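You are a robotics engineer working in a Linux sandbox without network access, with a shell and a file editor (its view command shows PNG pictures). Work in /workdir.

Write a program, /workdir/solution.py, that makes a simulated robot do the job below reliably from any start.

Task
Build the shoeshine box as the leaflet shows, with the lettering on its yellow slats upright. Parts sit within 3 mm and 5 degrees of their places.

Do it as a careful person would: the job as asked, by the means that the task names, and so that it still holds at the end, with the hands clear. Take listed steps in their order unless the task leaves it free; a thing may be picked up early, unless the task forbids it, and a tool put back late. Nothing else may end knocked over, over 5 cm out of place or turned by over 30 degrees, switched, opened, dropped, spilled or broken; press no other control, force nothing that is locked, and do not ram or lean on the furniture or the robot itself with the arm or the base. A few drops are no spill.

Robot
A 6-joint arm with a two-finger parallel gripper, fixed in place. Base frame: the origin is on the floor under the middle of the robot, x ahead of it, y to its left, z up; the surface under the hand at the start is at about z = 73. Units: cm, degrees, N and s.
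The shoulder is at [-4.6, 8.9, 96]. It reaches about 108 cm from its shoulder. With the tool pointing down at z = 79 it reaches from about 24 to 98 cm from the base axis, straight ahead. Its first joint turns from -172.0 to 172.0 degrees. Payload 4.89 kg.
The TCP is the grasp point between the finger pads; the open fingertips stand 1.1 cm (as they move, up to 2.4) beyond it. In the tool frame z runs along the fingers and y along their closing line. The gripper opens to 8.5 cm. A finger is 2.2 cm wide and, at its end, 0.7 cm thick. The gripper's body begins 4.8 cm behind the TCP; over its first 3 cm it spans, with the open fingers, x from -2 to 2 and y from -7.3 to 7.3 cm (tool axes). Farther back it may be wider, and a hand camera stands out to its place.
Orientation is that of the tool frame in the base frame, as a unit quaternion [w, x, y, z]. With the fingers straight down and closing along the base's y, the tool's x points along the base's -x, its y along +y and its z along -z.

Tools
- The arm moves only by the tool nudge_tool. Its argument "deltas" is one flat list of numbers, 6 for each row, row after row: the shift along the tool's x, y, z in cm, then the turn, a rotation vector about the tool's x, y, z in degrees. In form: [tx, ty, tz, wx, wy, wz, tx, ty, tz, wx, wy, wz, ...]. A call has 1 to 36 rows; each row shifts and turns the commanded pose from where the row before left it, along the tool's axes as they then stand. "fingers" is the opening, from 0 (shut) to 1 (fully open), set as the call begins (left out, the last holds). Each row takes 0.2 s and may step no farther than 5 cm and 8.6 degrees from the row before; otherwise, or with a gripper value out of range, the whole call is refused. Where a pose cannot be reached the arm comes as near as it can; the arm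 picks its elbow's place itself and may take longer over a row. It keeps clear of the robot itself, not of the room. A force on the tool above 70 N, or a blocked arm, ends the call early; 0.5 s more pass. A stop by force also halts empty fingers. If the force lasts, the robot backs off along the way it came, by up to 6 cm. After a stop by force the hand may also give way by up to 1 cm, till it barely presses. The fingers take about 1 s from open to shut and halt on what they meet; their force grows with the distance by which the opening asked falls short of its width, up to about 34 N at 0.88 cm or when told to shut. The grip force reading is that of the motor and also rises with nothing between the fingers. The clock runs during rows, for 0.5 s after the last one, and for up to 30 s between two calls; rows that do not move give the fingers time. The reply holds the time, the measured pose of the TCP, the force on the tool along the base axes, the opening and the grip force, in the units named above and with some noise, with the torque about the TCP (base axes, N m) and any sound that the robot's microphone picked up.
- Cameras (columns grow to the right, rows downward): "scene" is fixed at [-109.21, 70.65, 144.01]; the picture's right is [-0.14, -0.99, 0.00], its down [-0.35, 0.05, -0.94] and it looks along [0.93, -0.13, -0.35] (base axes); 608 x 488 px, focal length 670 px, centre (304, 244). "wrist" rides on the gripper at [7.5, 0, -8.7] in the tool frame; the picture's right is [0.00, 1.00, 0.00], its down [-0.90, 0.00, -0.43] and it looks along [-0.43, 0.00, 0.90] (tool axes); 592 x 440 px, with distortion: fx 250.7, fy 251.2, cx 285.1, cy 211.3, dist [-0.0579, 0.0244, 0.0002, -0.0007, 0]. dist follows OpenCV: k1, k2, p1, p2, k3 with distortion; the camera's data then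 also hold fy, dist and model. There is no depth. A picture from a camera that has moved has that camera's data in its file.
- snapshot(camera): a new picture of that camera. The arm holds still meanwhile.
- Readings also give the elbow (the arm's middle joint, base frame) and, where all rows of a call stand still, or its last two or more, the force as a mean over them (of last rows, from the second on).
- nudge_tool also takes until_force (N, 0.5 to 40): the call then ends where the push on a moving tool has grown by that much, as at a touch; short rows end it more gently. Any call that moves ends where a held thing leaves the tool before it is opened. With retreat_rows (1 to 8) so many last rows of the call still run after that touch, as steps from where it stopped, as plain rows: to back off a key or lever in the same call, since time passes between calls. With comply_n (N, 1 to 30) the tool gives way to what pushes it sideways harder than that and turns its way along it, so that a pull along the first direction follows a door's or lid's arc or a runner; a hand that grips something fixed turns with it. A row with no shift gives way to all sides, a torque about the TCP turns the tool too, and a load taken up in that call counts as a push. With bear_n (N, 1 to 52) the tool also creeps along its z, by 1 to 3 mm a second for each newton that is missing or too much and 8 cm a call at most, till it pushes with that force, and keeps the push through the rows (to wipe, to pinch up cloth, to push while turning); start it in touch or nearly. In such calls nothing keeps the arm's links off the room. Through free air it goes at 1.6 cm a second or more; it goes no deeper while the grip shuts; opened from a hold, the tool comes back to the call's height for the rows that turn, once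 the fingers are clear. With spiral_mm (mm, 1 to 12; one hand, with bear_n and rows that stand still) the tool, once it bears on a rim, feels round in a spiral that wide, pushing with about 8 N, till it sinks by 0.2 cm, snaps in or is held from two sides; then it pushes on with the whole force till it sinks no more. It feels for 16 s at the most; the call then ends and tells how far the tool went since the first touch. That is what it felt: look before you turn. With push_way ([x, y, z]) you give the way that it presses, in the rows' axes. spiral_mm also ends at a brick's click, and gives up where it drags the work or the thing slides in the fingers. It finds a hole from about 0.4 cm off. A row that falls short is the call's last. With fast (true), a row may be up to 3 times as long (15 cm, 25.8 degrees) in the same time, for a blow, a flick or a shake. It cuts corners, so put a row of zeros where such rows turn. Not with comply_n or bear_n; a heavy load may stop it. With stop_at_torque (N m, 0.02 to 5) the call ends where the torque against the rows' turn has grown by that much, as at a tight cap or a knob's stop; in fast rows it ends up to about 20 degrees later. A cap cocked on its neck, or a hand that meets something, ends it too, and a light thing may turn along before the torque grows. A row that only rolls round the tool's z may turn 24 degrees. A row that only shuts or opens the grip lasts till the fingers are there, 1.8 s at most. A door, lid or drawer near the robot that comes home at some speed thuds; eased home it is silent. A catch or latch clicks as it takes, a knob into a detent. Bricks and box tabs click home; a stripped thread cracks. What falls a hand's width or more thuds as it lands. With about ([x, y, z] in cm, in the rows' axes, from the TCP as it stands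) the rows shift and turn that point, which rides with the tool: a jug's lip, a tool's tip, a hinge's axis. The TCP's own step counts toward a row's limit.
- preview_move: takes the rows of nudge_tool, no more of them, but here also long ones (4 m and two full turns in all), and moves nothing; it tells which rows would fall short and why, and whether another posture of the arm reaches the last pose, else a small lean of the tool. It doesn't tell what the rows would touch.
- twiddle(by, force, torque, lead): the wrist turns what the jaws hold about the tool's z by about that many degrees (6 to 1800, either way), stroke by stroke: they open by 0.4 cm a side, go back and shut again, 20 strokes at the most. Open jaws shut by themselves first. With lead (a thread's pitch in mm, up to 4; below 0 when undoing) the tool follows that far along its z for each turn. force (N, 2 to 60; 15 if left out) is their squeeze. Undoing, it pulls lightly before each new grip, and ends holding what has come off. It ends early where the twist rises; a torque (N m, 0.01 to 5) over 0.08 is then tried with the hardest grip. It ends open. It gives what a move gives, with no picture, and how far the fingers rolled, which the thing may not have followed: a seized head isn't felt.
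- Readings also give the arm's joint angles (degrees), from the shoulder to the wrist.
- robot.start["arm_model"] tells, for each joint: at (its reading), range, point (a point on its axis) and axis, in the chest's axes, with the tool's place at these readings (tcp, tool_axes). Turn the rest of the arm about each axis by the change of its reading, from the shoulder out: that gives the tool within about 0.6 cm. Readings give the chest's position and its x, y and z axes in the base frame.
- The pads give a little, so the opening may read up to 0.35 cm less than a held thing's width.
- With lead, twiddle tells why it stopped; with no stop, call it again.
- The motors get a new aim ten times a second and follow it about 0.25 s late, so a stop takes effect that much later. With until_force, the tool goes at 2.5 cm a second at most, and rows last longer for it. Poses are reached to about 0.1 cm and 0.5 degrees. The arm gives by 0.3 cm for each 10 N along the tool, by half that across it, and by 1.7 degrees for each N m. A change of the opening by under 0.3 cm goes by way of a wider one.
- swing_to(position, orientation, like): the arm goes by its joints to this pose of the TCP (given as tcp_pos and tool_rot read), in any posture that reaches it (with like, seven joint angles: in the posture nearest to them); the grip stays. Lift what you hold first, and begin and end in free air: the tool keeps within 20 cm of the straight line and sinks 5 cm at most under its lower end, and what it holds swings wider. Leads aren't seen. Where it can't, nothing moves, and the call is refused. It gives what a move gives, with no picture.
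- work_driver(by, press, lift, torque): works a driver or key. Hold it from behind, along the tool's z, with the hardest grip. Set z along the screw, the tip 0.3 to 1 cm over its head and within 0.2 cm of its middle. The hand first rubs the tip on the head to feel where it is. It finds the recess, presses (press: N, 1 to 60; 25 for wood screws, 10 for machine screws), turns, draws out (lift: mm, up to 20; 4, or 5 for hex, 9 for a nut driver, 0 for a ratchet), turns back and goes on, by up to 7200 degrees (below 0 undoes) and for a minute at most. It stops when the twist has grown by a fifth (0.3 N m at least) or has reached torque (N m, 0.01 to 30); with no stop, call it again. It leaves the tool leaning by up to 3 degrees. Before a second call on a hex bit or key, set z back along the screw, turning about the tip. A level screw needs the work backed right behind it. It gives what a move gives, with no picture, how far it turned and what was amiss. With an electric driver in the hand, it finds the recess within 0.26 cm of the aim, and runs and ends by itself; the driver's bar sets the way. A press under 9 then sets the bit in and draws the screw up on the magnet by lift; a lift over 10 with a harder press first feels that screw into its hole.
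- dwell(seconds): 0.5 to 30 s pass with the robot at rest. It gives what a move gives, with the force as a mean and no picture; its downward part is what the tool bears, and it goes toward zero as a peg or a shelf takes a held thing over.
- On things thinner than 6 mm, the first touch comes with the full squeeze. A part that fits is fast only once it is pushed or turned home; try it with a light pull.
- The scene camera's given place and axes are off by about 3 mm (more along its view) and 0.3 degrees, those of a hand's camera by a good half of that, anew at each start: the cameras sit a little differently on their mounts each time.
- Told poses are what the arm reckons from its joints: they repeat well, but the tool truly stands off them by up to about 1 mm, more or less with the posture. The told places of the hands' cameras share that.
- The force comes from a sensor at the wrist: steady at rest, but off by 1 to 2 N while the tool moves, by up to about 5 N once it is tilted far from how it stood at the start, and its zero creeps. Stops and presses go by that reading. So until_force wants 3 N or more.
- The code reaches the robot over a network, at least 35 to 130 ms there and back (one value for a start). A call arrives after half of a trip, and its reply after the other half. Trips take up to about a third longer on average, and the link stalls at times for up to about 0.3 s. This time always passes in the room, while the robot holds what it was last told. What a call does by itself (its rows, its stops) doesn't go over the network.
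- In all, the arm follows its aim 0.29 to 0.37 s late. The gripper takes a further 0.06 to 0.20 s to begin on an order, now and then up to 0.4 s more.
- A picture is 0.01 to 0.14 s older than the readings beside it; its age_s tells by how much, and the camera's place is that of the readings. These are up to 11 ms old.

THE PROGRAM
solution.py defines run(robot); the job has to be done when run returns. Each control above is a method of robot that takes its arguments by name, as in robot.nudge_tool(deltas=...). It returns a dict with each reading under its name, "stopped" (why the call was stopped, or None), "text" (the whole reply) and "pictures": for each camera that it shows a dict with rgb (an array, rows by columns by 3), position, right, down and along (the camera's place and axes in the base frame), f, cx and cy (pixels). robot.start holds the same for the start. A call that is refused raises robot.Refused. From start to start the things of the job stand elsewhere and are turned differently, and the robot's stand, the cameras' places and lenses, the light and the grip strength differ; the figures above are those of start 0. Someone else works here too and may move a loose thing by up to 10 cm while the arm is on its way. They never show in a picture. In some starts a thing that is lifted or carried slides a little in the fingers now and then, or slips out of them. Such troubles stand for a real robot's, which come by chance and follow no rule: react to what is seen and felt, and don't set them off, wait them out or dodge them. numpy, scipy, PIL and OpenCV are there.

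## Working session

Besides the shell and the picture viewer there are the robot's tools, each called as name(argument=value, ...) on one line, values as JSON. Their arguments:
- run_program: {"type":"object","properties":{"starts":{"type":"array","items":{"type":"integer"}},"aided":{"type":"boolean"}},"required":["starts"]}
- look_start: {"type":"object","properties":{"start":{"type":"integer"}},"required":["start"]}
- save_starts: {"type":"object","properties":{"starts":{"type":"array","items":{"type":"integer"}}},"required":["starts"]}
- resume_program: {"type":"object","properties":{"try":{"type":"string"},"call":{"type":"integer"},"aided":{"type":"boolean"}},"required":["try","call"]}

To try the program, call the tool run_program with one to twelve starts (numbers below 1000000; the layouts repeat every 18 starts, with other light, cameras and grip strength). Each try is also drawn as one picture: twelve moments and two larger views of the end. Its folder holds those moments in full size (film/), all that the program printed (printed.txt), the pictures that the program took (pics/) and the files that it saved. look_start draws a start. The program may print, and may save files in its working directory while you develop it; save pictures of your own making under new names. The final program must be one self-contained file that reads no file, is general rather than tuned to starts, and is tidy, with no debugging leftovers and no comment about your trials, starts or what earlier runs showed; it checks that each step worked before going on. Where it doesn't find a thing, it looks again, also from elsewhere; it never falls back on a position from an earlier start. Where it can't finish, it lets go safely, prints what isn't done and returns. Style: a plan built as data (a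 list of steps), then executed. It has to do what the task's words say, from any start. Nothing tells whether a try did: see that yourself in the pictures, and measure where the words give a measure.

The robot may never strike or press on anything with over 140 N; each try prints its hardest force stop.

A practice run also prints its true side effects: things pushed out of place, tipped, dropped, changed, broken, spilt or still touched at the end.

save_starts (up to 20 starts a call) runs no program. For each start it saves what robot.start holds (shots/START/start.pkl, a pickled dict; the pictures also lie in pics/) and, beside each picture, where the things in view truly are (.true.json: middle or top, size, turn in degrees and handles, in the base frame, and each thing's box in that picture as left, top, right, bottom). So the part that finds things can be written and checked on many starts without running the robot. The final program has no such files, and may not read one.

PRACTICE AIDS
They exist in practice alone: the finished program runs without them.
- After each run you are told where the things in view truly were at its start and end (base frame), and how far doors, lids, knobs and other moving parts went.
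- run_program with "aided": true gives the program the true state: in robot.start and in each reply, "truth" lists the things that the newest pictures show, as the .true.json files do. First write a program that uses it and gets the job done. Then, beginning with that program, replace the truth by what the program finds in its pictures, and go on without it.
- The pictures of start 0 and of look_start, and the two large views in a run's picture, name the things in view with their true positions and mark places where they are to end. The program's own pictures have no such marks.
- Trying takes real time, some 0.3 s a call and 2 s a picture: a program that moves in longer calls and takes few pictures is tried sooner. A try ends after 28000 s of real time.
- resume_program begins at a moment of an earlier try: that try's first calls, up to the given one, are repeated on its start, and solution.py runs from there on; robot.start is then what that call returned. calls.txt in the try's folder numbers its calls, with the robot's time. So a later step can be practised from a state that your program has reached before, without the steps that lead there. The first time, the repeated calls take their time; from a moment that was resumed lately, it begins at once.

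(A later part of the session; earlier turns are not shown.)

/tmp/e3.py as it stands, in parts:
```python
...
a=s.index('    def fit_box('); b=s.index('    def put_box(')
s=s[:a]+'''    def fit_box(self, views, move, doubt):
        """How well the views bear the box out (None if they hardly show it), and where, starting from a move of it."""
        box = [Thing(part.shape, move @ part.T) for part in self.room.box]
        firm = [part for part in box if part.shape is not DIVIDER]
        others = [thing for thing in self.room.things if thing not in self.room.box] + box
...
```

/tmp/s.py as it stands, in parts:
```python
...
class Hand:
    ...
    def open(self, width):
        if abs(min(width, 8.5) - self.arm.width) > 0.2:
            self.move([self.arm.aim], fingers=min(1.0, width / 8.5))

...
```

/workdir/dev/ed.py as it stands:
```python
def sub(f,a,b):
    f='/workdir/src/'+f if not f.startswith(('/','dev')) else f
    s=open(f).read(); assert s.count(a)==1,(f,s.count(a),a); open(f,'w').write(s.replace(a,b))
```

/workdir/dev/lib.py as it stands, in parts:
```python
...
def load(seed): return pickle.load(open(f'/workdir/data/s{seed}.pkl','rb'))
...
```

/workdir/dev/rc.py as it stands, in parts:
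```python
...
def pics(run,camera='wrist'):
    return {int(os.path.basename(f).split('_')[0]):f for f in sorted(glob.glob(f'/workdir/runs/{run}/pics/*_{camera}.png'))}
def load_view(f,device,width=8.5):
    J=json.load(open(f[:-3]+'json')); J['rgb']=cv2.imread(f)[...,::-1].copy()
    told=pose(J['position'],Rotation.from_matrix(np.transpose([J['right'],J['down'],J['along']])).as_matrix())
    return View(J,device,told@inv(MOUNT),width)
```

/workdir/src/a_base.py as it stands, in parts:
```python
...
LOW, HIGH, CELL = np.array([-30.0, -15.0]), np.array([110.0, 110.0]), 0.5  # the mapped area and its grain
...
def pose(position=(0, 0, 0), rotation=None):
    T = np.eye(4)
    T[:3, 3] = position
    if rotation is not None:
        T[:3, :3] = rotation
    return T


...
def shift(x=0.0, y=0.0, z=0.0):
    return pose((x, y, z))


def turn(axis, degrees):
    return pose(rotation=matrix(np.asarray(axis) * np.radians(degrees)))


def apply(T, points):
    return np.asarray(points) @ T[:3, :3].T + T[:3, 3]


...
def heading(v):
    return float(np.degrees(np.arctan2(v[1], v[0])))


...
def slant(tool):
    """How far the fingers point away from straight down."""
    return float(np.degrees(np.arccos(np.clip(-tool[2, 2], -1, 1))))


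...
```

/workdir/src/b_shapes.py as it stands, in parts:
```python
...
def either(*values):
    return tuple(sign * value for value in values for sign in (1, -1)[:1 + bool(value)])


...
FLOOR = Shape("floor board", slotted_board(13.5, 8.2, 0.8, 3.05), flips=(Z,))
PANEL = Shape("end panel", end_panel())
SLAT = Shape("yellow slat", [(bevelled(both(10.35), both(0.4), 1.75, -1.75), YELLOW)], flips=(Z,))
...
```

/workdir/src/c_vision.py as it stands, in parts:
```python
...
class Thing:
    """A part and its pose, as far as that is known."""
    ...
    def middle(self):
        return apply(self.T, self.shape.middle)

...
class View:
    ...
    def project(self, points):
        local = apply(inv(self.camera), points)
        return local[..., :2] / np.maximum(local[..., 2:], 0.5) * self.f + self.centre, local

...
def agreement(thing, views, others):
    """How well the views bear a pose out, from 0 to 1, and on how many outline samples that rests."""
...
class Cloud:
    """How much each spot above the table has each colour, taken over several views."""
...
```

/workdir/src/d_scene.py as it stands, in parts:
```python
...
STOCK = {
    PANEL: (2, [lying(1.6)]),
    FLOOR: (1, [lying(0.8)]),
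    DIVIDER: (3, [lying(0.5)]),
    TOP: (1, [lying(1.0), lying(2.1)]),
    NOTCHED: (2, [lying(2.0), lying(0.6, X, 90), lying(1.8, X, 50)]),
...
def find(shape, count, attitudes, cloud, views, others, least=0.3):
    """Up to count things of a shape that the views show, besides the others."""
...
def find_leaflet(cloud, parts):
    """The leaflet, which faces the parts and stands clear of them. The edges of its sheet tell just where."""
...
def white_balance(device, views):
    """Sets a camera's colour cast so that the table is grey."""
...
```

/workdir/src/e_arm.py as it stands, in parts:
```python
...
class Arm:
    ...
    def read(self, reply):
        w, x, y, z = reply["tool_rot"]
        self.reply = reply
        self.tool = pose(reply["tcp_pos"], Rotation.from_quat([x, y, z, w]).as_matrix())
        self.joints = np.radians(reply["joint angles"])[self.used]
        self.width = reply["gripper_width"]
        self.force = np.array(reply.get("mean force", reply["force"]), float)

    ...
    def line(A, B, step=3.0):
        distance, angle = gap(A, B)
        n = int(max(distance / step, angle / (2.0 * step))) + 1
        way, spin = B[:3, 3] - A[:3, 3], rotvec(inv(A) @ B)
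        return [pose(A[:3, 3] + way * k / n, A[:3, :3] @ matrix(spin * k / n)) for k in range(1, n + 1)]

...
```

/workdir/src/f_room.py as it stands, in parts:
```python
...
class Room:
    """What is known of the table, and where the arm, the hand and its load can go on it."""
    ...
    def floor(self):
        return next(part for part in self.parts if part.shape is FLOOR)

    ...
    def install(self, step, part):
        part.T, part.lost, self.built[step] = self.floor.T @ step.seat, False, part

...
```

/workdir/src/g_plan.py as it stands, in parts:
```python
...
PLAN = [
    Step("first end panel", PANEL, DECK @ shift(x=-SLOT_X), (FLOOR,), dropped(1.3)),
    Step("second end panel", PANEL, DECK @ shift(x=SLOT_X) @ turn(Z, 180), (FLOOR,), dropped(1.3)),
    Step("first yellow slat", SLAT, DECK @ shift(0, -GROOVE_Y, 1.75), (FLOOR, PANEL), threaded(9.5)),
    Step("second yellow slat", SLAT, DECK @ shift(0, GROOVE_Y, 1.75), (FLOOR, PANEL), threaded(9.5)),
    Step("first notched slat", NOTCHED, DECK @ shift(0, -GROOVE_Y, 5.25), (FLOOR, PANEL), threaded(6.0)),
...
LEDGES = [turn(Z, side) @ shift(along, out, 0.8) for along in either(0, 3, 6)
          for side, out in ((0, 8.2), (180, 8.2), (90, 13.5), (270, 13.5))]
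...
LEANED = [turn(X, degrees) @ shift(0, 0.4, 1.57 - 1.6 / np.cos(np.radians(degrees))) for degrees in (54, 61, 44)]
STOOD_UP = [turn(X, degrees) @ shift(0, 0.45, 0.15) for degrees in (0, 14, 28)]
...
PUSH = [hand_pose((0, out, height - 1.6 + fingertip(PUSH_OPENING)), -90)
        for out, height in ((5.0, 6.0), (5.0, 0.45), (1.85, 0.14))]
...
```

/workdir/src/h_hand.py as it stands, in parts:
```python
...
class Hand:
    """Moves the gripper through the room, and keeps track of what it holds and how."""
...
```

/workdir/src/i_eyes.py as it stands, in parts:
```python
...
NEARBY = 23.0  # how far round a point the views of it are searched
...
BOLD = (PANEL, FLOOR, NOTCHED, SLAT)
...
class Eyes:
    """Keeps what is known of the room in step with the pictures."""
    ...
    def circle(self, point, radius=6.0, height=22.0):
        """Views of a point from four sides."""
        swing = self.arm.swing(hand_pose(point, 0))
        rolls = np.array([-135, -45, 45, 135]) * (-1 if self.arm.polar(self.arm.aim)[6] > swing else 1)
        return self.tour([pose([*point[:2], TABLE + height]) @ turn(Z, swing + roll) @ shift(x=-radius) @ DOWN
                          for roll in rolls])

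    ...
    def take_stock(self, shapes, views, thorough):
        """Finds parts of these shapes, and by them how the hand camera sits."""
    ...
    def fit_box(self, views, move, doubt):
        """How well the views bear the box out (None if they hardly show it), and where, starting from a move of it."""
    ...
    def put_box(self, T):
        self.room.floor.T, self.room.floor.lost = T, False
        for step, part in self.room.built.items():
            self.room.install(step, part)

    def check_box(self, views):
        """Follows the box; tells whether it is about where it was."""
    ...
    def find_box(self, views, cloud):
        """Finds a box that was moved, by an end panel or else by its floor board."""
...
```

View /workdir/v/a.png

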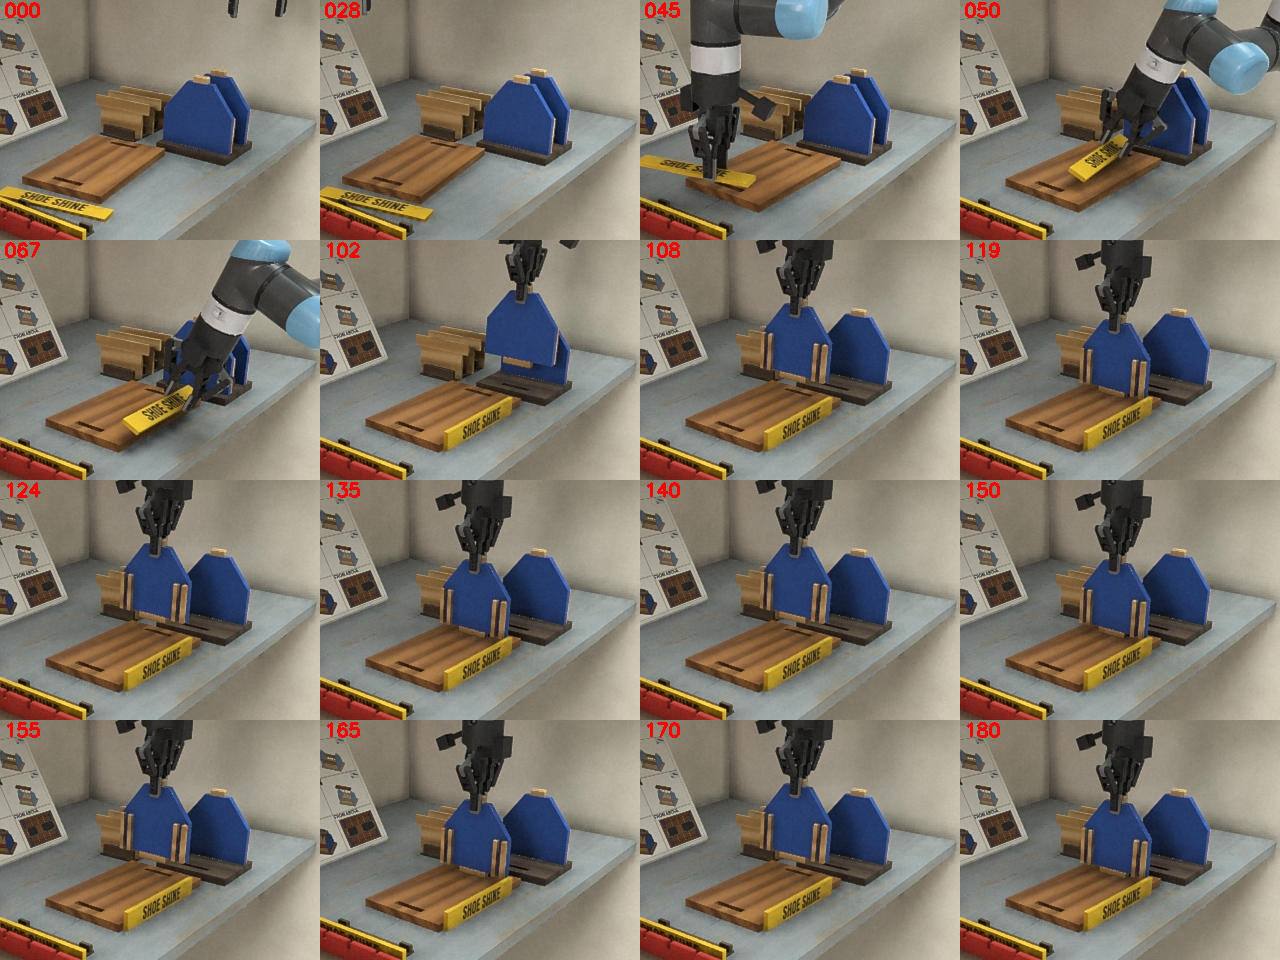

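```bash
cd /workdir && cat dev/rc.py | head -40; cat > /tmp/t.py <<'E'
exec(open('/workdir/dev/rc.py').read())
run='031_start152'; P=pics(run)
arm=types.SimpleNamespace(tool=None,base=np.array([-4.6,8.9])); room=Room(arm); e=Eyes(None,Hand(arm,room)); cam=e.cameras['wrist']
for k in sorted(P):
    if 28<k<270:
        v=load_view(P[k],cam); print(k,v.tool[:3,3].round(2),round(heading(v.tool[:3,1]),1),round(slant(v.tool),1))
E
python3 /tmp/t.py; sed -n '/def fit_box/,/def check_load/p' src/i_eyes.py
```

```text
# views from a clean run's pictures: lib
import sys,glob,json,os,time,pickle,types
for f in sorted(glob.glob('/workdir/src/*.py')): exec(compile(open(f).read(),f,'exec'))
np.set_printoptions(precision=2,suppress=True,linewidth=200)
MOUNT=pose([7.5,0,-8.7],Rotation.from_matrix(np.transpose([[0,1,0],[-0.9,0,-0.43],[-0.43,0,0.9]])).as_matrix())
def pics(run,camera='wrist'):
    return {int(os.path.basename(f).split('_')[0]):f for f in sorted(glob.glob(f'/workdir/runs/{run}/pics/*_{camera}.png'))}
def load_view(f,device,width=8.5):
    J=json.load(open(f[:-3]+'json')); J['rgb']=cv2.imread(f)[...,::-1].copy()
    told=pose(J['position'],Rotation.from_matrix(np.transpose([J['right'],J['down'],J['along']])).as_matrix())
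    return View(J,device,told@inv(MOUNT),width)
33 [26.79 55.15 86.39] 147.0 0.5
36 [26.79 55.18 80.42] 147.0 0.6
44 [26.67 55.16 81.4 ] 147.0 0.6
49 [40.76 38.15 79.41] -128.3 24.2
53 [49.97 48.37 97.82] -95.4 0.1
56 [43.39 42.86 97.9 ] 175.0 0.1
59 [37.96 49.48 97.9 ] 85.1 0.2
61 [44.52 54.94 97.8 ] -4.8 0.2
66 [34.05 35.38 79.41] -136.9 24.1
80 [29.06 36.33 80.46] 133.3 0.4
86 [28.99 36.26 80.57] 133.3 0.2
91 [49.74 27.67 99.28] 135.3 0.2
94 [49.79 27.69 93.2 ] 135.3 0.2
101 [49.77 27.67 94.3 ] 135.3 0.2
107 [46.25 37.35 92.71] -46.9 0.2
118 [46.28 37.37 89.59] -46.9 0.2
123 [46.23 37.41 92.68] -46.9 0.2
134 [46.24 37.34 89.59] -46.9 0.2
139 [46.26 37.4  92.7 ] -46.9 0.2
149 [46.13 37.44 89.59] -46.9 0.2
154 [46.21 37.42 92.73] -46.9 0.2
164 [46.31 37.23 89.59] -46.9 0.2
169 [46.21 37.4  92.68] -46.9 0.2
179 [46.1  37.22 89.56] -46.9 0.2
184 [46.24 37.41 92.74] -46.8 0.2
195 [46.34 37.39 89.58] -46.9 0.2
201 [49.86 27.7  91.79] 135.0 0.5
210 [49.85 27.65 94.17] 135.0 0.6
214 [52.03 35.69 94.82] -106.5 0.1
216 [44.57 31.67 94.84] 163.7 0.2
218 [40.5  39.14 94.82] 73.9 0.1
220 [47.99 43.16 94.89] -16.5 0.5
224 [49.88 27.69 99.1 ] -45.2 0.2
227 [49.81 27.61 93.09] -45.2 0.2
233 [49.8  27.58 94.07] -45.7 0.2
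237 [47.54 36.06 92.48] 132.8 0.3
245 [47.48 35.99 88.05] 132.8 0.2
249 [47.46 36.   93.93] 132.8 0.2
255 [55.03 22.36 99.87] 134.9 0.4
258 [55.14 22.35 93.91] 134.9 0.4
264 [55.09 22.35 94.91] 134.9 0.4
269 [32.49 52.01 93.26] 133.3 0.4
    def fit_box(self, views, move, doubt):
        """How well the views bear the box out (None if they hardly show it), and where, starting from a move of it."""
        box = [Thing(part.shape, move @ part.T) for part in self.room.box]
        firm = [part for part in box if part.shape is not DIVIDER]
        others = [thing for thing in self.room.things if thing not in self.room.box] + box

        def rate(camera):
            own = [view for view in views if view.device is camera]
            values, counts = np.transpose([agreement(part, own, others) for part in firm])
            return values @ counts / max(1, counts.sum()), counts.sum()

        counts = {camera: rate(camera)[1] for camera in cameras_of(views)}
        cameras = [camera for camera in counts if counts[camera] >= max(40, min(200, max(counts.values())))]
        fit(firm, [view for view in views if view.device in cameras], others,
            [reach for reach in (12, 9, 6, 4, 2.5, 1.5) if reach < 6 + 20 * doubt], {box[0]: level(box[0], doubt)},
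            [camera for camera in cameras if camera is self.cameras["scene"]], rigid=True)
        return max((rate(camera)[0] for camera in cameras), default=None), box[0].T

    def put_box(self, T):
        self.room.floor.T, self.room.floor.lost = T, False
        for step, part in self.room.built.items():
            self.room.install(step, part)

    def check_box(self, views):
        """Follows the box; tells whether it is about where it was."""
        for doubt in (0.04, 0.6):
            value, T = self.fit_box(views, np.eye(4), doubt)
            if value is None:
                return not self.room.floor.lost
            if value > 0.42 / (1 + self.room.floor.doubts / 2):
                self.put_box(T)
                return True
        self.room.floor.lost = True
        return False

    def find_box(self, views, cloud):
        """Finds a box that was moved, by an end panel or else by its floor board."""
        room = self.room
        marks = [part for part in room.box if part.shape is PANEL] or [room.floor]
        others = [thing for thing in room.things if thing not in room.box]
        moves = [found.T @ flip @ inv(mark.T) for mark in marks for flip in mark.shape.flips
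                 for found in find(mark.shape, len(marks), STOCK[mark.shape][1], cloud, views, others, 0.2)]
        results = [self.fit_box(views, move, 0.5) for move in [np.eye(4)] + moves]
        value, T = max(results, key=lambda result: (result[0] or 0.0) - gap(result[1], room.floor.T)[1] / 3000)
        if (value or 0.0) > 0.3:
            room.floor.doubts += room.floor.lost and gap(T, room.floor.T)[0] < 0.2
            self.put_box(T)

    def review(self, views, point, reach, least):
        """Checks all that lies near a point against the views, and searches them for what is lost:
        first in the open, then on and among the other things."""
        def cloud(span, without):
            return Cloud(views, np.maximum(LOW, point[:2] - span), np.minimum(HIGH, point[:2] + span), without)

        room = self.room
        if not self.check_box(views) or np.linalg.norm((room.floor.middle - point)[:2]) < 12:
            self.find_box(views, cloud(reach, []))
        self.check_loose(views, point, reach)
        heights = [part.corners[:, 2].max() - TABLE for part in room.box if part.distance([point])[0] < NEARBY / 2]
        for shape in dict.fromkeys(part.shape for part in room.parts if part.lost and part is not room.floor):
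            doubts = min(part.doubts for part in room.parts if part.lost and part.shape is shape)
            bar, usual = max(least, 1.05 * SURE[shape] / (1 + doubts // 2 / 4)), STOCK[shape][1]
            in_the_open = cloud(reach, room.things)
            among = cloud(NEARBY, [thing for thing in room.things if thing.shape.colours[0] == shape.colours[0]])
            for attitudes, where, needed in (
                    (usual, in_the_open, 0.7), (usual + tumbled(shape, (0, 1.6)), in_the_open, 0.62),
                    (usual + tumbled(shape, np.arange(0, max(heights + [0]) + 2, 1.6)), among, max(bar, 0.5)),
                    (usual + tumbled(shape, (0, 1.6)), in_the_open, bar), (usual, among, bar)):
                self.recognise(shape, attitudes, where, views, needed)

    def search(self, shape, point=None):
        """Looks round a point and round each lost part's last place, then at the whole table if need be."""
        def lost():
            return [part for part in self.room.parts
                    if part.lost and (part.shape in (shape, FLOOR) or part.doubts < 4 and part.T is not None)]

        views, places = [], [] if point is None else [point]
        for place in places + [part.middle for part in lost() if part.T is not None]:
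            if place is point or lost() and all(np.linalg.norm((place - other)[:2]) > 7 for other in places):
                places.append(place)
                views += self.circle(place)
                self.review(views[-4:], place, NEARBY, 0.45)
        for stations in SURVEYS:
            if lost():
                views += self.sweep(stations)
                self.review(views, self.room.floor.middle, 100.0, 0.3)
        for part in lost():
            part.doubts += 2
        for part in lost():
            if part.shape in (shape, FLOOR) and not any(other.shape is part.shape for other in self.room.loose):
                raise Trouble(f"the {part.shape.name} is not to be found")

    def check_load(self, views):
```

```bash
cd /workdir && cat > /tmp/t.py <<'E'
exec(open('/workdir/dev/rc.py').read())
run='031_start152'; P=pics(run)
arm=types.SimpleNamespace(tool=None,base=np.array([-4.6,8.9])); room=Room(arm); e=Eyes(None,Hand(arm,room)); cam=e.cameras['wrist']
wr=[k for k in sorted(P) if 0<k<28]
views=[load_view(P[k],cam) for k in wr[:11]]
white_balance(cam,views); e.take_stock(BOLD,views,False)
room.leaflet=find_leaflet(Cloud(views),room.things); e.take_stock(STOCK,views,False)
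pickle.dump(([(p.shape.name,p.T) for p in room.parts],room.leaflet.T,cam.balance),open('/tmp/s152.pkl','wb'))
print(room.floor.middle)
E
python3 /tmp/t.py; cat > /tmp/t2.py <<'E'
exec(open('/workdir/dev/rc.py').read())
run='031_start152'; P=pics(run)
arm=types.SimpleNamespace(tool=None,base=np.array([-4.6,8.9])); room=Room(arm); e=Eyes(None,Hand(arm,room)); cam=e.cameras['wrist']
parts,L,cam.balance=pickle.load(open('/tmp/s152.pkl','rb'))
for p,(n,T) in zip(room.parts,parts): p.T,p.lost=T,False
room.leaflet.T,room.leaflet.lost=L,False
slat=min((p for p in room.parts if p.shape is SLAT),key=lambda p:p.middle[2]); slat.lost=True
views=[load_view(P[k],cam,3.5) for k in (53,56,59,61)]
def show(tag,T,v=None): print(tag,v and round(v,2),apply(T,FLOOR.middle).round(2),round(heading(T[:3,0]),1))
show('start',room.floor.T)
for d in (0.04,0.6):
    v,T=e.fit_box(views,np.eye(4),d); show(f'check {d}',T,v)
pt=room.floor.middle
cloud=Cloud(views,np.maximum(LOW,pt[:2]-NEARBY),np.minimum(HIGH,pt[:2]+NEARBY),[])
others=[t for t in room.things if t not in room.box]
for f in find(FLOOR,1,STOCK[FLOOR][1],cloud,views,others,0.2): show('found',f.T,agreement(f,views,others)[0])
e.find_box(views,cloud); show('find_box',room.floor.T)
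true=pose([39.8,44.1,room.floor.T[2,3]])@turn(Z,133)
for dx in (-3,-2,-1,0,1,2,3):
    v,T=e.fit_box(views,true@shift(x=dx)@inv(room.floor.T),0.5); show(f'from {dx}',T,v)
T=[]
for v in views: T.append(np.uint8(v.image.clip(0,255))[...,::-1])
cv2.imwrite('/workdir/v/a.png',np.vstack([np.hstack(T[:2]),np.hstack(T[2:])]))
E
python3 /tmp/t2.py; sed -n '/^def find(/,/^def [a-z_]*(/p' src/d_scene.py; grep -n NEARBY src/*.py | head -2
```

```text
[43.8  48.92 73.8 ]
start None [43.8  48.92 73.8 ] 142.0
check 0.04 0.02 [43.8  48.91 73.8 ] 142.1
check 0.6 0.07 [43.97 47.84 73.79] 133.5
found 0.55 [39.91 44.04 73.77] 133.3
find_box None [39.93 44.04 73.79] -46.7
from -3 0.22 [42.08 41.77 73.8 ] 133.2
from -2 0.21 [41.21 42.68 73.79] 133.2
from -1 0.55 [39.93 44.04 73.79] 133.3
from 0 0.55 [39.93 44.04 73.79] 133.3
from 1 0.55 [39.93 44.04 73.79] 133.3
from 2 0.22 [37.78 46.32 73.79] 133.3
from 3 0.22 [37.78 46.32 73.79] 133.3
def find(shape, count, attitudes, cloud, views, others, least=0.3):
    """Up to count things of a shape that the views show, besides the others."""
    extra = 24 if shape in (SOLE, HEEL) else 0  # the racks look much like treads, so more places are tried for these
    rough = [entry for attitude in attitudes
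             for entry in search(cloud, shape, attitude, count + 4 + extra // len(attitudes), others)]
    trials = []
    for score, T in sorted(rough, key=lambda entry: -entry[0])[:3 * count + 6 + len(attitudes) // 3 + extra]:
        thing = Thing(shape, T)
        trials += [(score, Thing(shape, T)), (polish(cloud, thing), thing)]
    found, tried = [], []
    for _, thing in sorted(trials, key=lambda entry: -entry[0]):
        sure = [other for quality, other in found if quality > 0.7]
        if len(sure) >= count or len(tried) == 30 + 6 * count + extra:
            break
        if (any(overlap(thing, other) > 0.3 for other in sure + others)
                or sum(np.linalg.norm(thing.middle - middle) < 3 for middle in tried) > 15):
            continue
        tried.append(thing.middle)
        witnesses = best_views(views, thing.middle, 7)
        quality = settle(thing, witnesses, others + sure) * min(1.0, (len(witnesses) + 1) / 4)
        quality *= min(1.0, agreement(thing, witnesses, others + sure)[1] / (0.3 * len(shape.edge)))
        if thing.corners[:, 2].min() > TABLE - 1.0:
            found.append((quality, thing))
    result = []
    for quality, thing in sorted(found, key=lambda entry: -entry[0]):
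        if quality > least and len(result) < count and all(overlap(thing, other) < 0.3 for other in others + result):
            result.append(thing)
    return result


def find_leaflet(cloud, parts):
src/i_eyes.py:11:NEARBY = 23.0  # how far round a point the views of it are searched
src/i_eyes.py:197:        heights = [part.corners[:, 2].max() - TABLE for part in room.box if part.distance([point])[0] < NEARBY / 2]
```

```bash
cd /workdir && cat > /tmp/t3.py <<'E'
exec(open('/workdir/dev/rc.py').read())
run='031_start152'; P=pics(run); S=pics(run,'scene')
arm=types.SimpleNamespace(tool=None,base=np.array([-4.6,8.9])); room=Room(arm); e=Eyes(None,Hand(arm,room)); cam=e.cameras['wrist']; sc=e.cameras['scene']
parts,L,cam.balance=pickle.load(open('/tmp/s152.pkl','rb'))
for p,(n,T) in zip(room.parts,parts): p.T,p.lost=T,False
room.leaflet.T,room.leaflet.lost=L,False
slat=min((p for p in room.parts if p.shape is SLAT),key=lambda p:p.middle[2]); slat.lost=True
def show(tag,T,v=None): print(tag,v and round(v,2),apply(T,FLOOR.middle).round(2),round(heading(T[:3,0]),1))
room.floor.T=pose([39.93,44.04,room.floor.T[2,3]])@turn(Z,133.3); good=room.floor.T
T=[]
for k,w in ((66,3.5),(80,7),(86,7),(107,1.0),(249,1.9)):
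    v=load_view(P[k],cam,w); room.floor.T=good
    print(k,agreement(room.floor,[v],room.things))
    for d in (0.04,0.6):
        q,M=e.fit_box([v],np.eye(4),d); show(f' check {d}',M,q)
    im=np.uint8(v.image.clip(0,255))[...,::-1].copy()
    for p in v.project(apply(good,FLOOR.edge))[0]: cv2.circle(im,tuple(int(x) for x in p),1,(255,0,255),-1)
    T.append(im)
cv2.imwrite('/workdir/v/a.png',np.vstack([np.hstack(T[:2]),np.hstack(T[2:4])]))
E
python3 /tmp/t3.py
```

```text
66 (np.float64(0.360711810196513), 202)
 check 0.04 0.64 [39.87 44.04 73.77] 133.2
 check 0.6 0.62 [39.84 44.03 73.78] 133.2
80 (np.float64(0.311443147224455), 59)
 check 0.04 0.33 [39.94 44.03 73.8 ] 133.2
 check 0.6 0.35 [39.99 44.04 73.8 ] 133.0
86 (np.float64(0.3545846172132757), 59)
 check 0.04 0.37 [39.96 44.05 73.8 ] 133.2
 check 0.6 0.37 [39.98 44.07 73.8 ] 133.1
107 (np.float64(0.8208622857168805), 269)
 check 0.04 0.85 [39.9  44.05 73.79] 133.2
 check 0.6 0.85 [39.88 44.06 73.79] 133.2
249 (np.float64(0.688866140328877), 273)
 check 0.04 0.79 [39.97 44.   73.79] 133.2
 check 0.6 0.79 [39.99 43.98 73.79] 133.2
```

View /workdir/v/a.png

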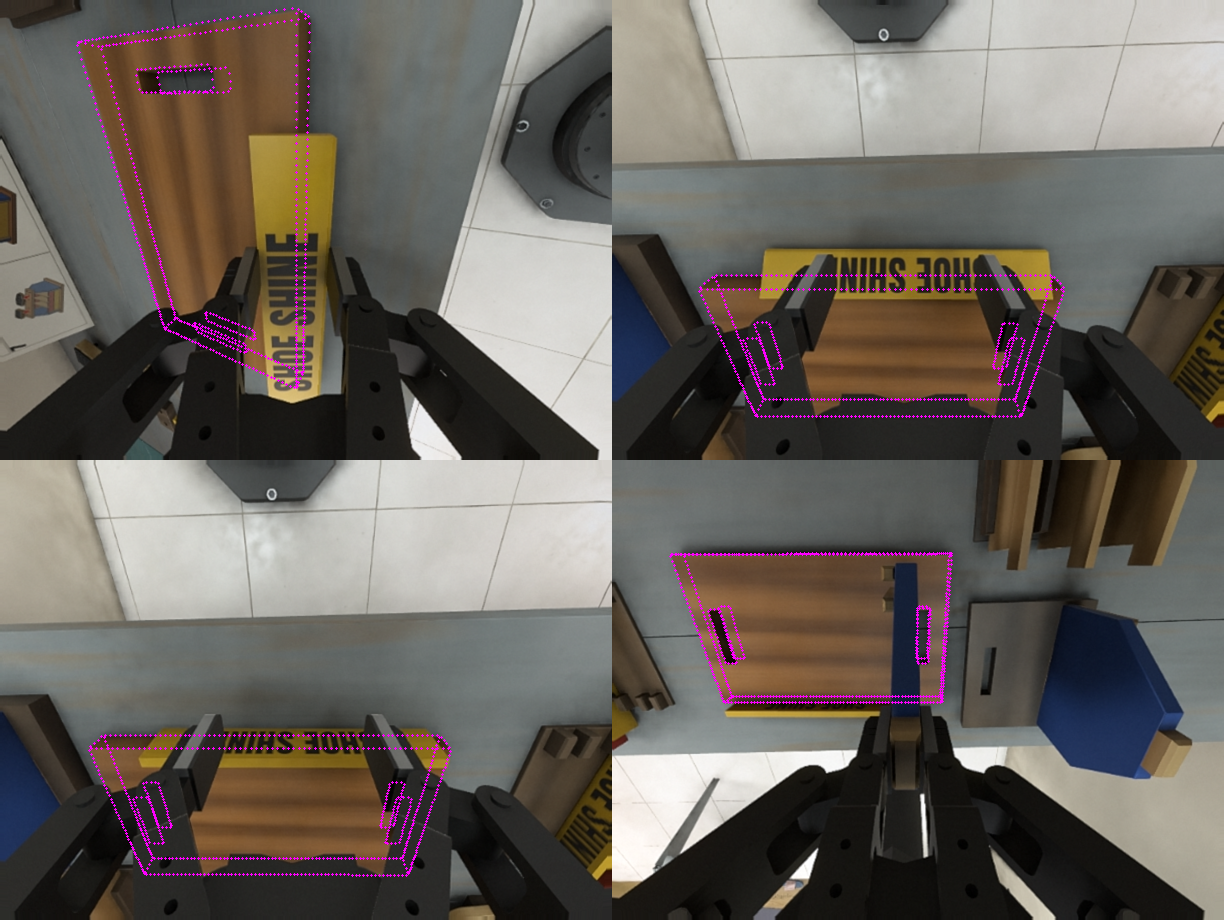

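```bash
cd /workdir && cat > /tmp/t4.py <<'E'
exec(open('/tmp/t3.py').read().split("T=[]")[0])
v80=load_view(P[80],cam,7); v107=load_view(P[107],cam,1.0)
for base in (good,good@turn(Z,180)):
    ledge=min((base@L for L in LEDGES),key=lambda T:np.linalg.norm((T@PUSH[0])[:2,3]-v80.tool[:2,3]))
print('ledge miss',((ledge@PUSH[0])[:3,3]-v80.tool[:3,3]).round(2))
slat.T,slat.lost=ledge@LEANED[0],False
rng=np.random.default_rng(0)
for i in range(6):
    room.floor.T=pose([39.87,44.04,good[2,3]]+rng.normal(0,0.04,3)*[1,1,0.3])@turn(Z,133.2)
    out=[]
    for d in (0.04,0.6):
        q,M=e.fit_box([v80],np.eye(4),d); out.append((q and round(float(q),2),(inv(good)@M)[:2,3].round(2).tolist(),agreement(Thing(FLOOR,M),[v80],[t for t in room.things if t is not room.floor])[1]))
    print(out)
slat.T=ledge@STOOD_UP[0]
for dx in (-3,-1.85,-1,-0.5,0.5,1,1.85,3):
    room.floor.T=good@shift(x=dx); out=[]
    for d in (0.04,0.6):
        q,M=e.fit_box([v107],np.eye(4),d); out.append((q and round(float(q),2),(inv(good)@M)[:2,3].round(2).tolist()))
    print(dx,out)
E
python3 /tmp/t4.py; grep -n 'check_box\|fit_box' src/*.py; sed -n '/^def agreement/,/^def [a-z_]*(/p;/^def level/,/^def [a-z_]*(/p' src/*.py | head -50
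```

```text
ledge miss [-0.79  0.84  0.12]
[(None, [0.03, 0.04], 22), (None, [0.03, 0.04], 22)]
[(None, [0.02, 0.06], 22), (None, [0.02, 0.06], 22)]
[(None, [0.03, -0.02], 22), (None, [0.03, -0.02], 22)]
[(None, [0.06, 0.1], 23), (None, [0.06, 0.1], 23)]
[(None, [0.1, 0.12], 23), (None, [0.1, 0.12], 23)]
[(None, [0.05, 0.08], 23), (None, [0.05, 0.08], 23)]
-3 [(0.46, [-3.06, 0.02]), (0.47, [-3.08, 0.03])]
-1.85 [(0.44, [-1.84, 0.02]), (0.43, [-2.51, 0.02])]
-1 [(0.4, [-1.0, 0.02]), (0.85, [0.04, 0.02])]
-0.5 [(0.42, [-0.5, 0.02]), (0.85, [0.04, 0.02])]
0.5 [(0.42, [0.5, 0.02]), (0.85, [0.05, 0.02])]
1 [(0.41, [1.0, 0.02]), (0.85, [0.05, 0.02])]
1.85 [(0.46, [1.87, 0.02]), (0.46, [3.16, 0.01])]
3 [(0.44, [3.0, 0.01]), (0.46, [3.17, 0.01])]
src/i_eyes.py:139:    def fit_box(self, views, move, doubt):
src/i_eyes.py:162:    def check_box(self, views):
src/i_eyes.py:165:            value, T = self.fit_box(views, np.eye(4), doubt)
src/i_eyes.py:181:        results = [self.fit_box(views, move, 0.5) for move in [np.eye(4)] + moves]
src/i_eyes.py:194:        if not self.check_box(views) or np.linalg.norm((room.floor.middle - point)[:2]) < 12:
src/j_work.py:115:        eyes.check_box(views)
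src/j_work.py:137:            if not eyes.check_box(views):
src/j_work.py:171:        eyes.check_box(views)
src/j_work.py:235:        if not eyes.check_box(views):
def agreement(thing, views, others):
    """How well the views bear a pose out, from 0 to 1, and on how many outline samples that rests."""
    others = [other for other in others if other is not thing]
    edges, faces = [np.zeros(0)], [np.zeros(0)]
    for view in views:
        keep, rim = visible_edges(view, thing, others)
        if rim.sum() > 2:
            _, offset, weight = match_edges(view, thing, (keep[rim], rim[rim]), 1.5)
            edges.append(np.minimum(1, 3 * weight) * np.exp(-0.5 * (offset / 0.9) ** 2))
            keep = visible_skin(view, thing, others)
            if len(keep):
                faces.append(view.tint(thing.shape.skin_colour[keep],
                                       view.project(apply(thing.T, thing.shape.skin[keep]))[0]))
    edges, faces = np.concatenate(edges), np.concatenate(faces)
    return edges.sum() / (len(edges) + 5) * min(1.0, (faces.sum() + 1) / (len(faces) + 2) / 0.6), len(edges)


# ---------------------------------------------------------------- finding shapes

class Cloud:
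    """How much each spot above the table has each colour, taken over several views."""

    def __init__(self, views, low=LOW, high=HIGH, without=()):
        self.low = np.r_[low, TABLE - 1.0]
        self.count = ((np.r_[high, TABLE + 19.0] - self.low) / CELL).astype(int) + 1
        total = np.zeros((*self.count[::-1], 8), np.float32)
        for view in views:
            rows, columns = np.indices(view.size[::-1])
            steep = -unit(view.rays(np.c_[columns.ravel(), rows.ravel()]))[:, 2].reshape(rows.shape)
            weight = np.float32(view.clear_of(without) * np.clip(steep, 0, 1) ** 2)
            layers = np.dstack(view.layers[:EDGE] + [view.edges(), np.full_like(view.clear, 255)]) * weight[..., None]
            halves = [np.ascontiguousarray(half, np.uint8) for half in np.dsplit(layers, 2)]
            for k in range(self.count[2]):
                plane = np.c_[CELL * np.eye(4, 2), np.r_[self.low + k * CELL * Z, 1]]
                warp = view.lens @ inv(view.camera)[:3] @ plane
                for i, half in enumerate(halves):
                    total[k, ..., 4 * i:4 * i + 4] += cv2.warpPerspective(
                        half, warp, tuple(self.count[:2]), flags=cv2.WARP_INVERSE_MAP | cv2.INTER_LINEAR)
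        self.values = np.ascontiguousarray(np.moveaxis(total[..., :7] / (total[..., 7:] + 40), 3, 0))

    def spots(self, colour, height, least):
        """The places at a height that have a colour."""
        k = min(int(round((height - self.low[2]) / CELL)), self.count[2] - 1)
        j, i = np.nonzero(self.values[colour, k] > least)
        return self.low + CELL * np.c_[i, j, np.full(len(i), k)]

    def cells(self, points, colours):
        i, j, k = np.moveaxis(np.rint(points / CELL).astype(int), -1, 0)
        return ((colours * self.count[2] + k) * self.count[1] + j) * self.count[0] + i
```

```bash
cd /workdir && cat runs/02[35]_*/log.txt runs/030_*/log.txt | grep -c '  box'; grep -H '  box' runs/02[35]_*/log.txt runs/030_*/log.txt | awk '$3>0.3' | sed 's|runs/||; s|/log.txt:| |' | cut -c1-110 | head -50; sed -n 1,40p dev/rl.py | cut -c1-200; grep -n -A4 '^def either' src/*.py
```

```text
16
023_start102 [51]   box None [ 0.  0. -0.] [-0. -0.  0.]
023_start105 [74]   box None [0. 0. 0.] [ 0. -0. -0.]
023_start96 [51]   box None [0. 0. 0.] [-0. -0. -0.]
023_start97 [228]   box 0.87 [-0.12 -0.03  0.02] [ 0.1 -0.   0.2]
023_start98 [50]   box None [0. 0. 0.] [ 0. -0.  0.]
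023_start99 [52]   box None [ 0.  0. -0.] [ 0. -0. -0.]
025_start108 [50]   box None [0. 0. 0.] [-0. -0. -0.]
025_start108 [106]   box 0.78 [ 0.08 -0.13  0.01] [-0.1 -0.   0.5]
025_start108 [128]   box 0.79 [ 0.91 -0.88 -0.01] [-0.   0.   2.5]
025_start108 [173]   box None [ 0.  0. -0.] [-0. -0. -0.]
025_start113 [407]   box None [0.   0.   0.01] [-0. -0. -0.]
025_start114 [50]   box None [0. 0. 0.] [ 0. -0. -0.]
025_start116 [51]   box None [0. 0. 0.] [-0. -0. -0.]
025_start117 [53]   box None [0. 0. 0.] [ 0. -0. -0.]
030_start141 [50]   box None [0. 0. 0.] [ 0. -0. -0.]
# replays check_load on saved shots: rl.py RUN...
import sys; _a=sys.argv[1:]; sys.argv=sys.argv[:1]; __name__='x'
exec(open('/workdir/dev/show.py').read())
import types
def rebuild(run):
    states,table,racks,cams=pickle.load(open(f'/workdir/runs/{run}/states.pkl','rb'))
    C={}
    for k,(m,b) in cams.items():
        c=Camera(None); c.mount=m; c.balance=b
        c.belief=(m,certainty(0.02,0.1,lever=32*Z) if k=='wrist' else certainty(0.12,0.3,lever=apply(inv(next(s for s in shots(run).values() if s["camera"]=="scene")["told"]),next(p[1] for p in states
    return states,table,racks,C
def room_at(st,table,racks):
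    room=Room(None); room.table,room.racks=table,racks
    for p,(n,T,lost,moves,doubts) in zip(room.parts,st['parts']): p.T,p.lost,p.moves,p.doubts=T,lost,moves,doubts
    room.leaflet=Thing(LEAFLET,st['leaflet']); room.bumps=st['bumps']
    room.built={s:room.parts[st['built'][s.name]] for s in PLAN if s.name in st['built']}
    return room
def eyes_at(st,table,racks,C,tool):
    room=room_at(st,table,racks); arm=types.SimpleNamespace(tool=tool); hand=Hand(arm,room)
    if st['held']:
        hand.held=room.parts[st['held'][0]]; hand.grip=Grip(**{'swings':False,**st['held'][1]}); hand.held.T=tool@hand.grip.hold
    e=Eyes(None,hand); e.cameras=C; return e
def view_of(s,C):
    v=mkview(s); v.device=C[s['camera']]; return v
def delta(A,B,shape): return (apply(B,shape.middle)-apply(A,shape.middle)).round(2), np.degrees(rotvec(B@inv(A))).round(1)
if _a and _a[0]!='lib':
  only=os.environ.get('ONLY')
  for run in _a:
    S=shots(run); states,table,racks,C=rebuild(run); calls=sorted(S); chain=None; last=None
    for c,d in zip(calls,calls[1:]):
        st=states[c]
        if not st['held']: chain=None; continue
        if d==c+1 and S[d]['camera']=='scene':
            e=eyes_at(st,table,racks,C,S[c]['tool']); h=e.hand
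            if only and only not in h.held.shape.name: continue
            H0=h.grip.hold
            if chain is None: first=H0; chain=(H0,h.grip.bite); print()
            flip=min(h.held.shape.flips,key=lambda f:gap(chain[0]@f,H0)[1]); first=first@flip
            h.grip.hold,h.grip.bite=chain[0]@flip,chain[1]; h.held.T=S[c]['tool']@h.grip.hold
            views=[view_of(S[c],C),view_of(S[d],C)]; t=time.time()
src/b_shapes.py:97:def either(*values):
src/b_shapes.py-98-    return tuple(sign * value for value in values for sign in (1, -1)[:1 + bool(value)])
src/b_shapes.py-99-
src/b_shapes.py-100-
src/b_shapes.py-101-def mirrored(outline):
```

```bash
cd /workdir && python3 - <<'E'
exec(open('dev/ed.py').read())
sub('i_eyes.py','if value > 0.42 / (1','if value > 0.5 / (1')
sub('i_eyes.py','''        """Finds a box that was moved, by an end panel or else by its floor board."""
        room = self.room
        marks = [part for part in room.box if part.shape is PANEL] or [room.floor]
        others = [thing for thing in room.things if thing not in room.box]
        moves = [found.T @ flip @ inv(mark.T) for mark in marks for flip in mark.shape.flips
                 for found in find(mark.shape, len(marks), STOCK[mark.shape][1], cloud, views, others, 0.2)]
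''','''        """Finds a box that was moved, by an end panel or else by its floor board.
        A board's long edges fit all along their line, so it is tried at several places on that line."""
        room = self.room
        panels = [part for part in room.box if part.shape is PANEL]
        marks, slides = (panels, [0]) if panels else ([room.floor], either(0, 2))
        shape, others = marks[0].shape, [thing for thing in room.things if thing not in room.box]
        moves = [found.T @ flip @ shift(x=slide) @ inv(mark.T)
                 for found in find(shape, len(marks), STOCK[shape][1], cloud, views, others, 0.2)
                 for mark, flip, slide in itertools.product(marks, shape.flips, slides)]
''')
E
cat > /tmp/t5.py <<'E'
exec(open('/tmp/t2.py').read().split("show('start'")[0])
start=room.floor.T; pt=room.floor.middle
cloud=Cloud(views,np.maximum(LOW,pt[:2]-NEARBY),np.minimum(HIGH,pt[:2]+NEARBY),[])
real=find
for dx in (0,-3,-1.85,1.85,3):
    find=lambda *a: [Thing(f.shape,f.T@shift(x=dx)) for f in real(*a)]
    room.floor.T=start; t=time.process_time(); e.find_box(views,cloud); show(f'find_box, candidate off by {dx} ({time.process_time()-t:.0f}s)',room.floor.T)
find=real
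good=pose([39.9,44.05,start[2,3]])@turn(Z,133.2); v107=load_view(P[107],cam,1.0)
for dx in (-3,-1.85,-1,-0.5,0,0.5,1,1.85,3):
    room.floor.T,room.floor.lost,room.floor.doubts=good@shift(x=dx),False,0
    print(dx,e.check_box([v107]),(inv(good)@room.floor.T)[:2,3].round(2))
# with panels: the final views of a finished box, from a moved start
for st,p in zip(PLAN,[None]*12):
    room.install(st,next(q for q in room.parts if q.shape is st.shape and q not in room.built.values()))
for p in room.parts: p.lost=False
last=[load_view(P[k],cam) for k in sorted(P)[-4:]]
e.put_box(good@pose([4,-3,0])@turn(Z,12)); pt=room.floor.middle
print(e.check_box(last)); t=time.process_time()
e.find_box(last,Cloud(last,np.maximum(LOW,pt[:2]-NEARBY),np.minimum(HIGH,pt[:2]+NEARBY),[])); show(f'built box ({time.process_time()-t:.0f}s)',room.floor.T)
E
python3 /tmp/t5.py; awk 'length>120' src/*.py | wc -l
```

```text
find_box, candidate off by 0 (2s) None [39.93 44.04 73.79] -46.7
find_box, candidate off by -3 (2s) None [39.93 44.04 73.79] -46.7
find_box, candidate off by -1.85 (1s) None [39.93 44.04 73.79] -46.7
find_box, candidate off by 1.85 (1s) None [39.93 44.04 73.79] -46.7
find_box, candidate off by 3 (2s) None [39.93 44.04 73.79] -46.7
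-3 False [-3. -0.]
-1.85 False [-1.85 -0.  ]
-1 True [0.01 0.01]
-0.5 True [0.02 0.01]
0 True [0.01 0.01]
0.5 True [0.02 0.01]
1 True [0.02 0.01]
1.85 False [ 1.85 -0.  ]
3 False [3. 0.]
False
built box (3s) None [39.99 44.08 73.77] 133.1
0
```

```bash
cd /workdir && python3 - <<'E'
exec(open('dev/ed.py').read())
sub('i_eyes.py','room.floor.T)[1] / 3000)','room.floor.T)[1] / 1000)')
E
python3 /tmp/t5.py | grep -E 'find_box|built'; diff -r old/src_031 src; cp -r src old/src_032; cat src/*.py > solution.py; md5sum solution.py
```

```text
find_box, candidate off by 0 (2s) None [39.93 44.04 73.79] 133.3
find_box, candidate off by -3 (2s) None [39.93 44.04 73.79] 133.3
find_box, candidate off by -1.85 (1s) None [39.93 44.04 73.79] 133.3
find_box, candidate off by 1.85 (2s) None [39.93 44.04 73.79] 133.3
find_box, candidate off by 3 (1s) None [39.93 44.04 73.79] 133.3
built box (3s) None [39.99 44.08 73.77] 133.1
diff -r old/src_031/i_eyes.py src/i_eyes.py
168c168
<             if value > 0.42 / (1 + self.room.floor.doubts / 2):
---
>             if value > 0.5 / (1 + self.room.floor.doubts / 2):
175c175,176
<         """Finds a box that was moved, by an end panel or else by its floor board."""
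---
>         """Finds a box that was moved, by an end panel or else by its floor board.
>         A board's long edges fit all along their line, so it is tried at several places on that line."""
177,180c178,183
<         marks = [part for part in room.box if part.shape is PANEL] or [room.floor]
<         others = [thing for thing in room.things if thing not in room.box]
<         moves = [found.T @ flip @ inv(mark.T) for mark in marks for flip in mark.shape.flips
<                  for found in find(mark.shape, len(marks), STOCK[mark.shape][1], cloud, views, others, 0.2)]
---
>         panels = [part for part in room.box if part.shape is PANEL]
>         marks, slides = (panels, [0]) if panels else ([room.floor], either(0, 2))
>         shape, others = marks[0].shape, [thing for thing in room.things if thing not in room.box]
>         moves = [found.T @ flip @ shift(x=slide) @ inv(mark.T)
>                  for found in find(shape, len(marks), STOCK[shape][1], cloud, views, others, 0.2)
>                  for mark, flip, slide in itertools.product(marks, shape.flips, slides)]
182c185
<         value, T = max(results, key=lambda result: (result[0] or 0.0) - gap(result[1], room.floor.T)[1] / 3000)
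---
>         value, T = max(results, key=lambda result: (result[0] or 0.0) - gap(result[1], room.floor.T)[1] / 1000)
d73fafc565f99ba05afaf824d5f614c4  solution.py
```

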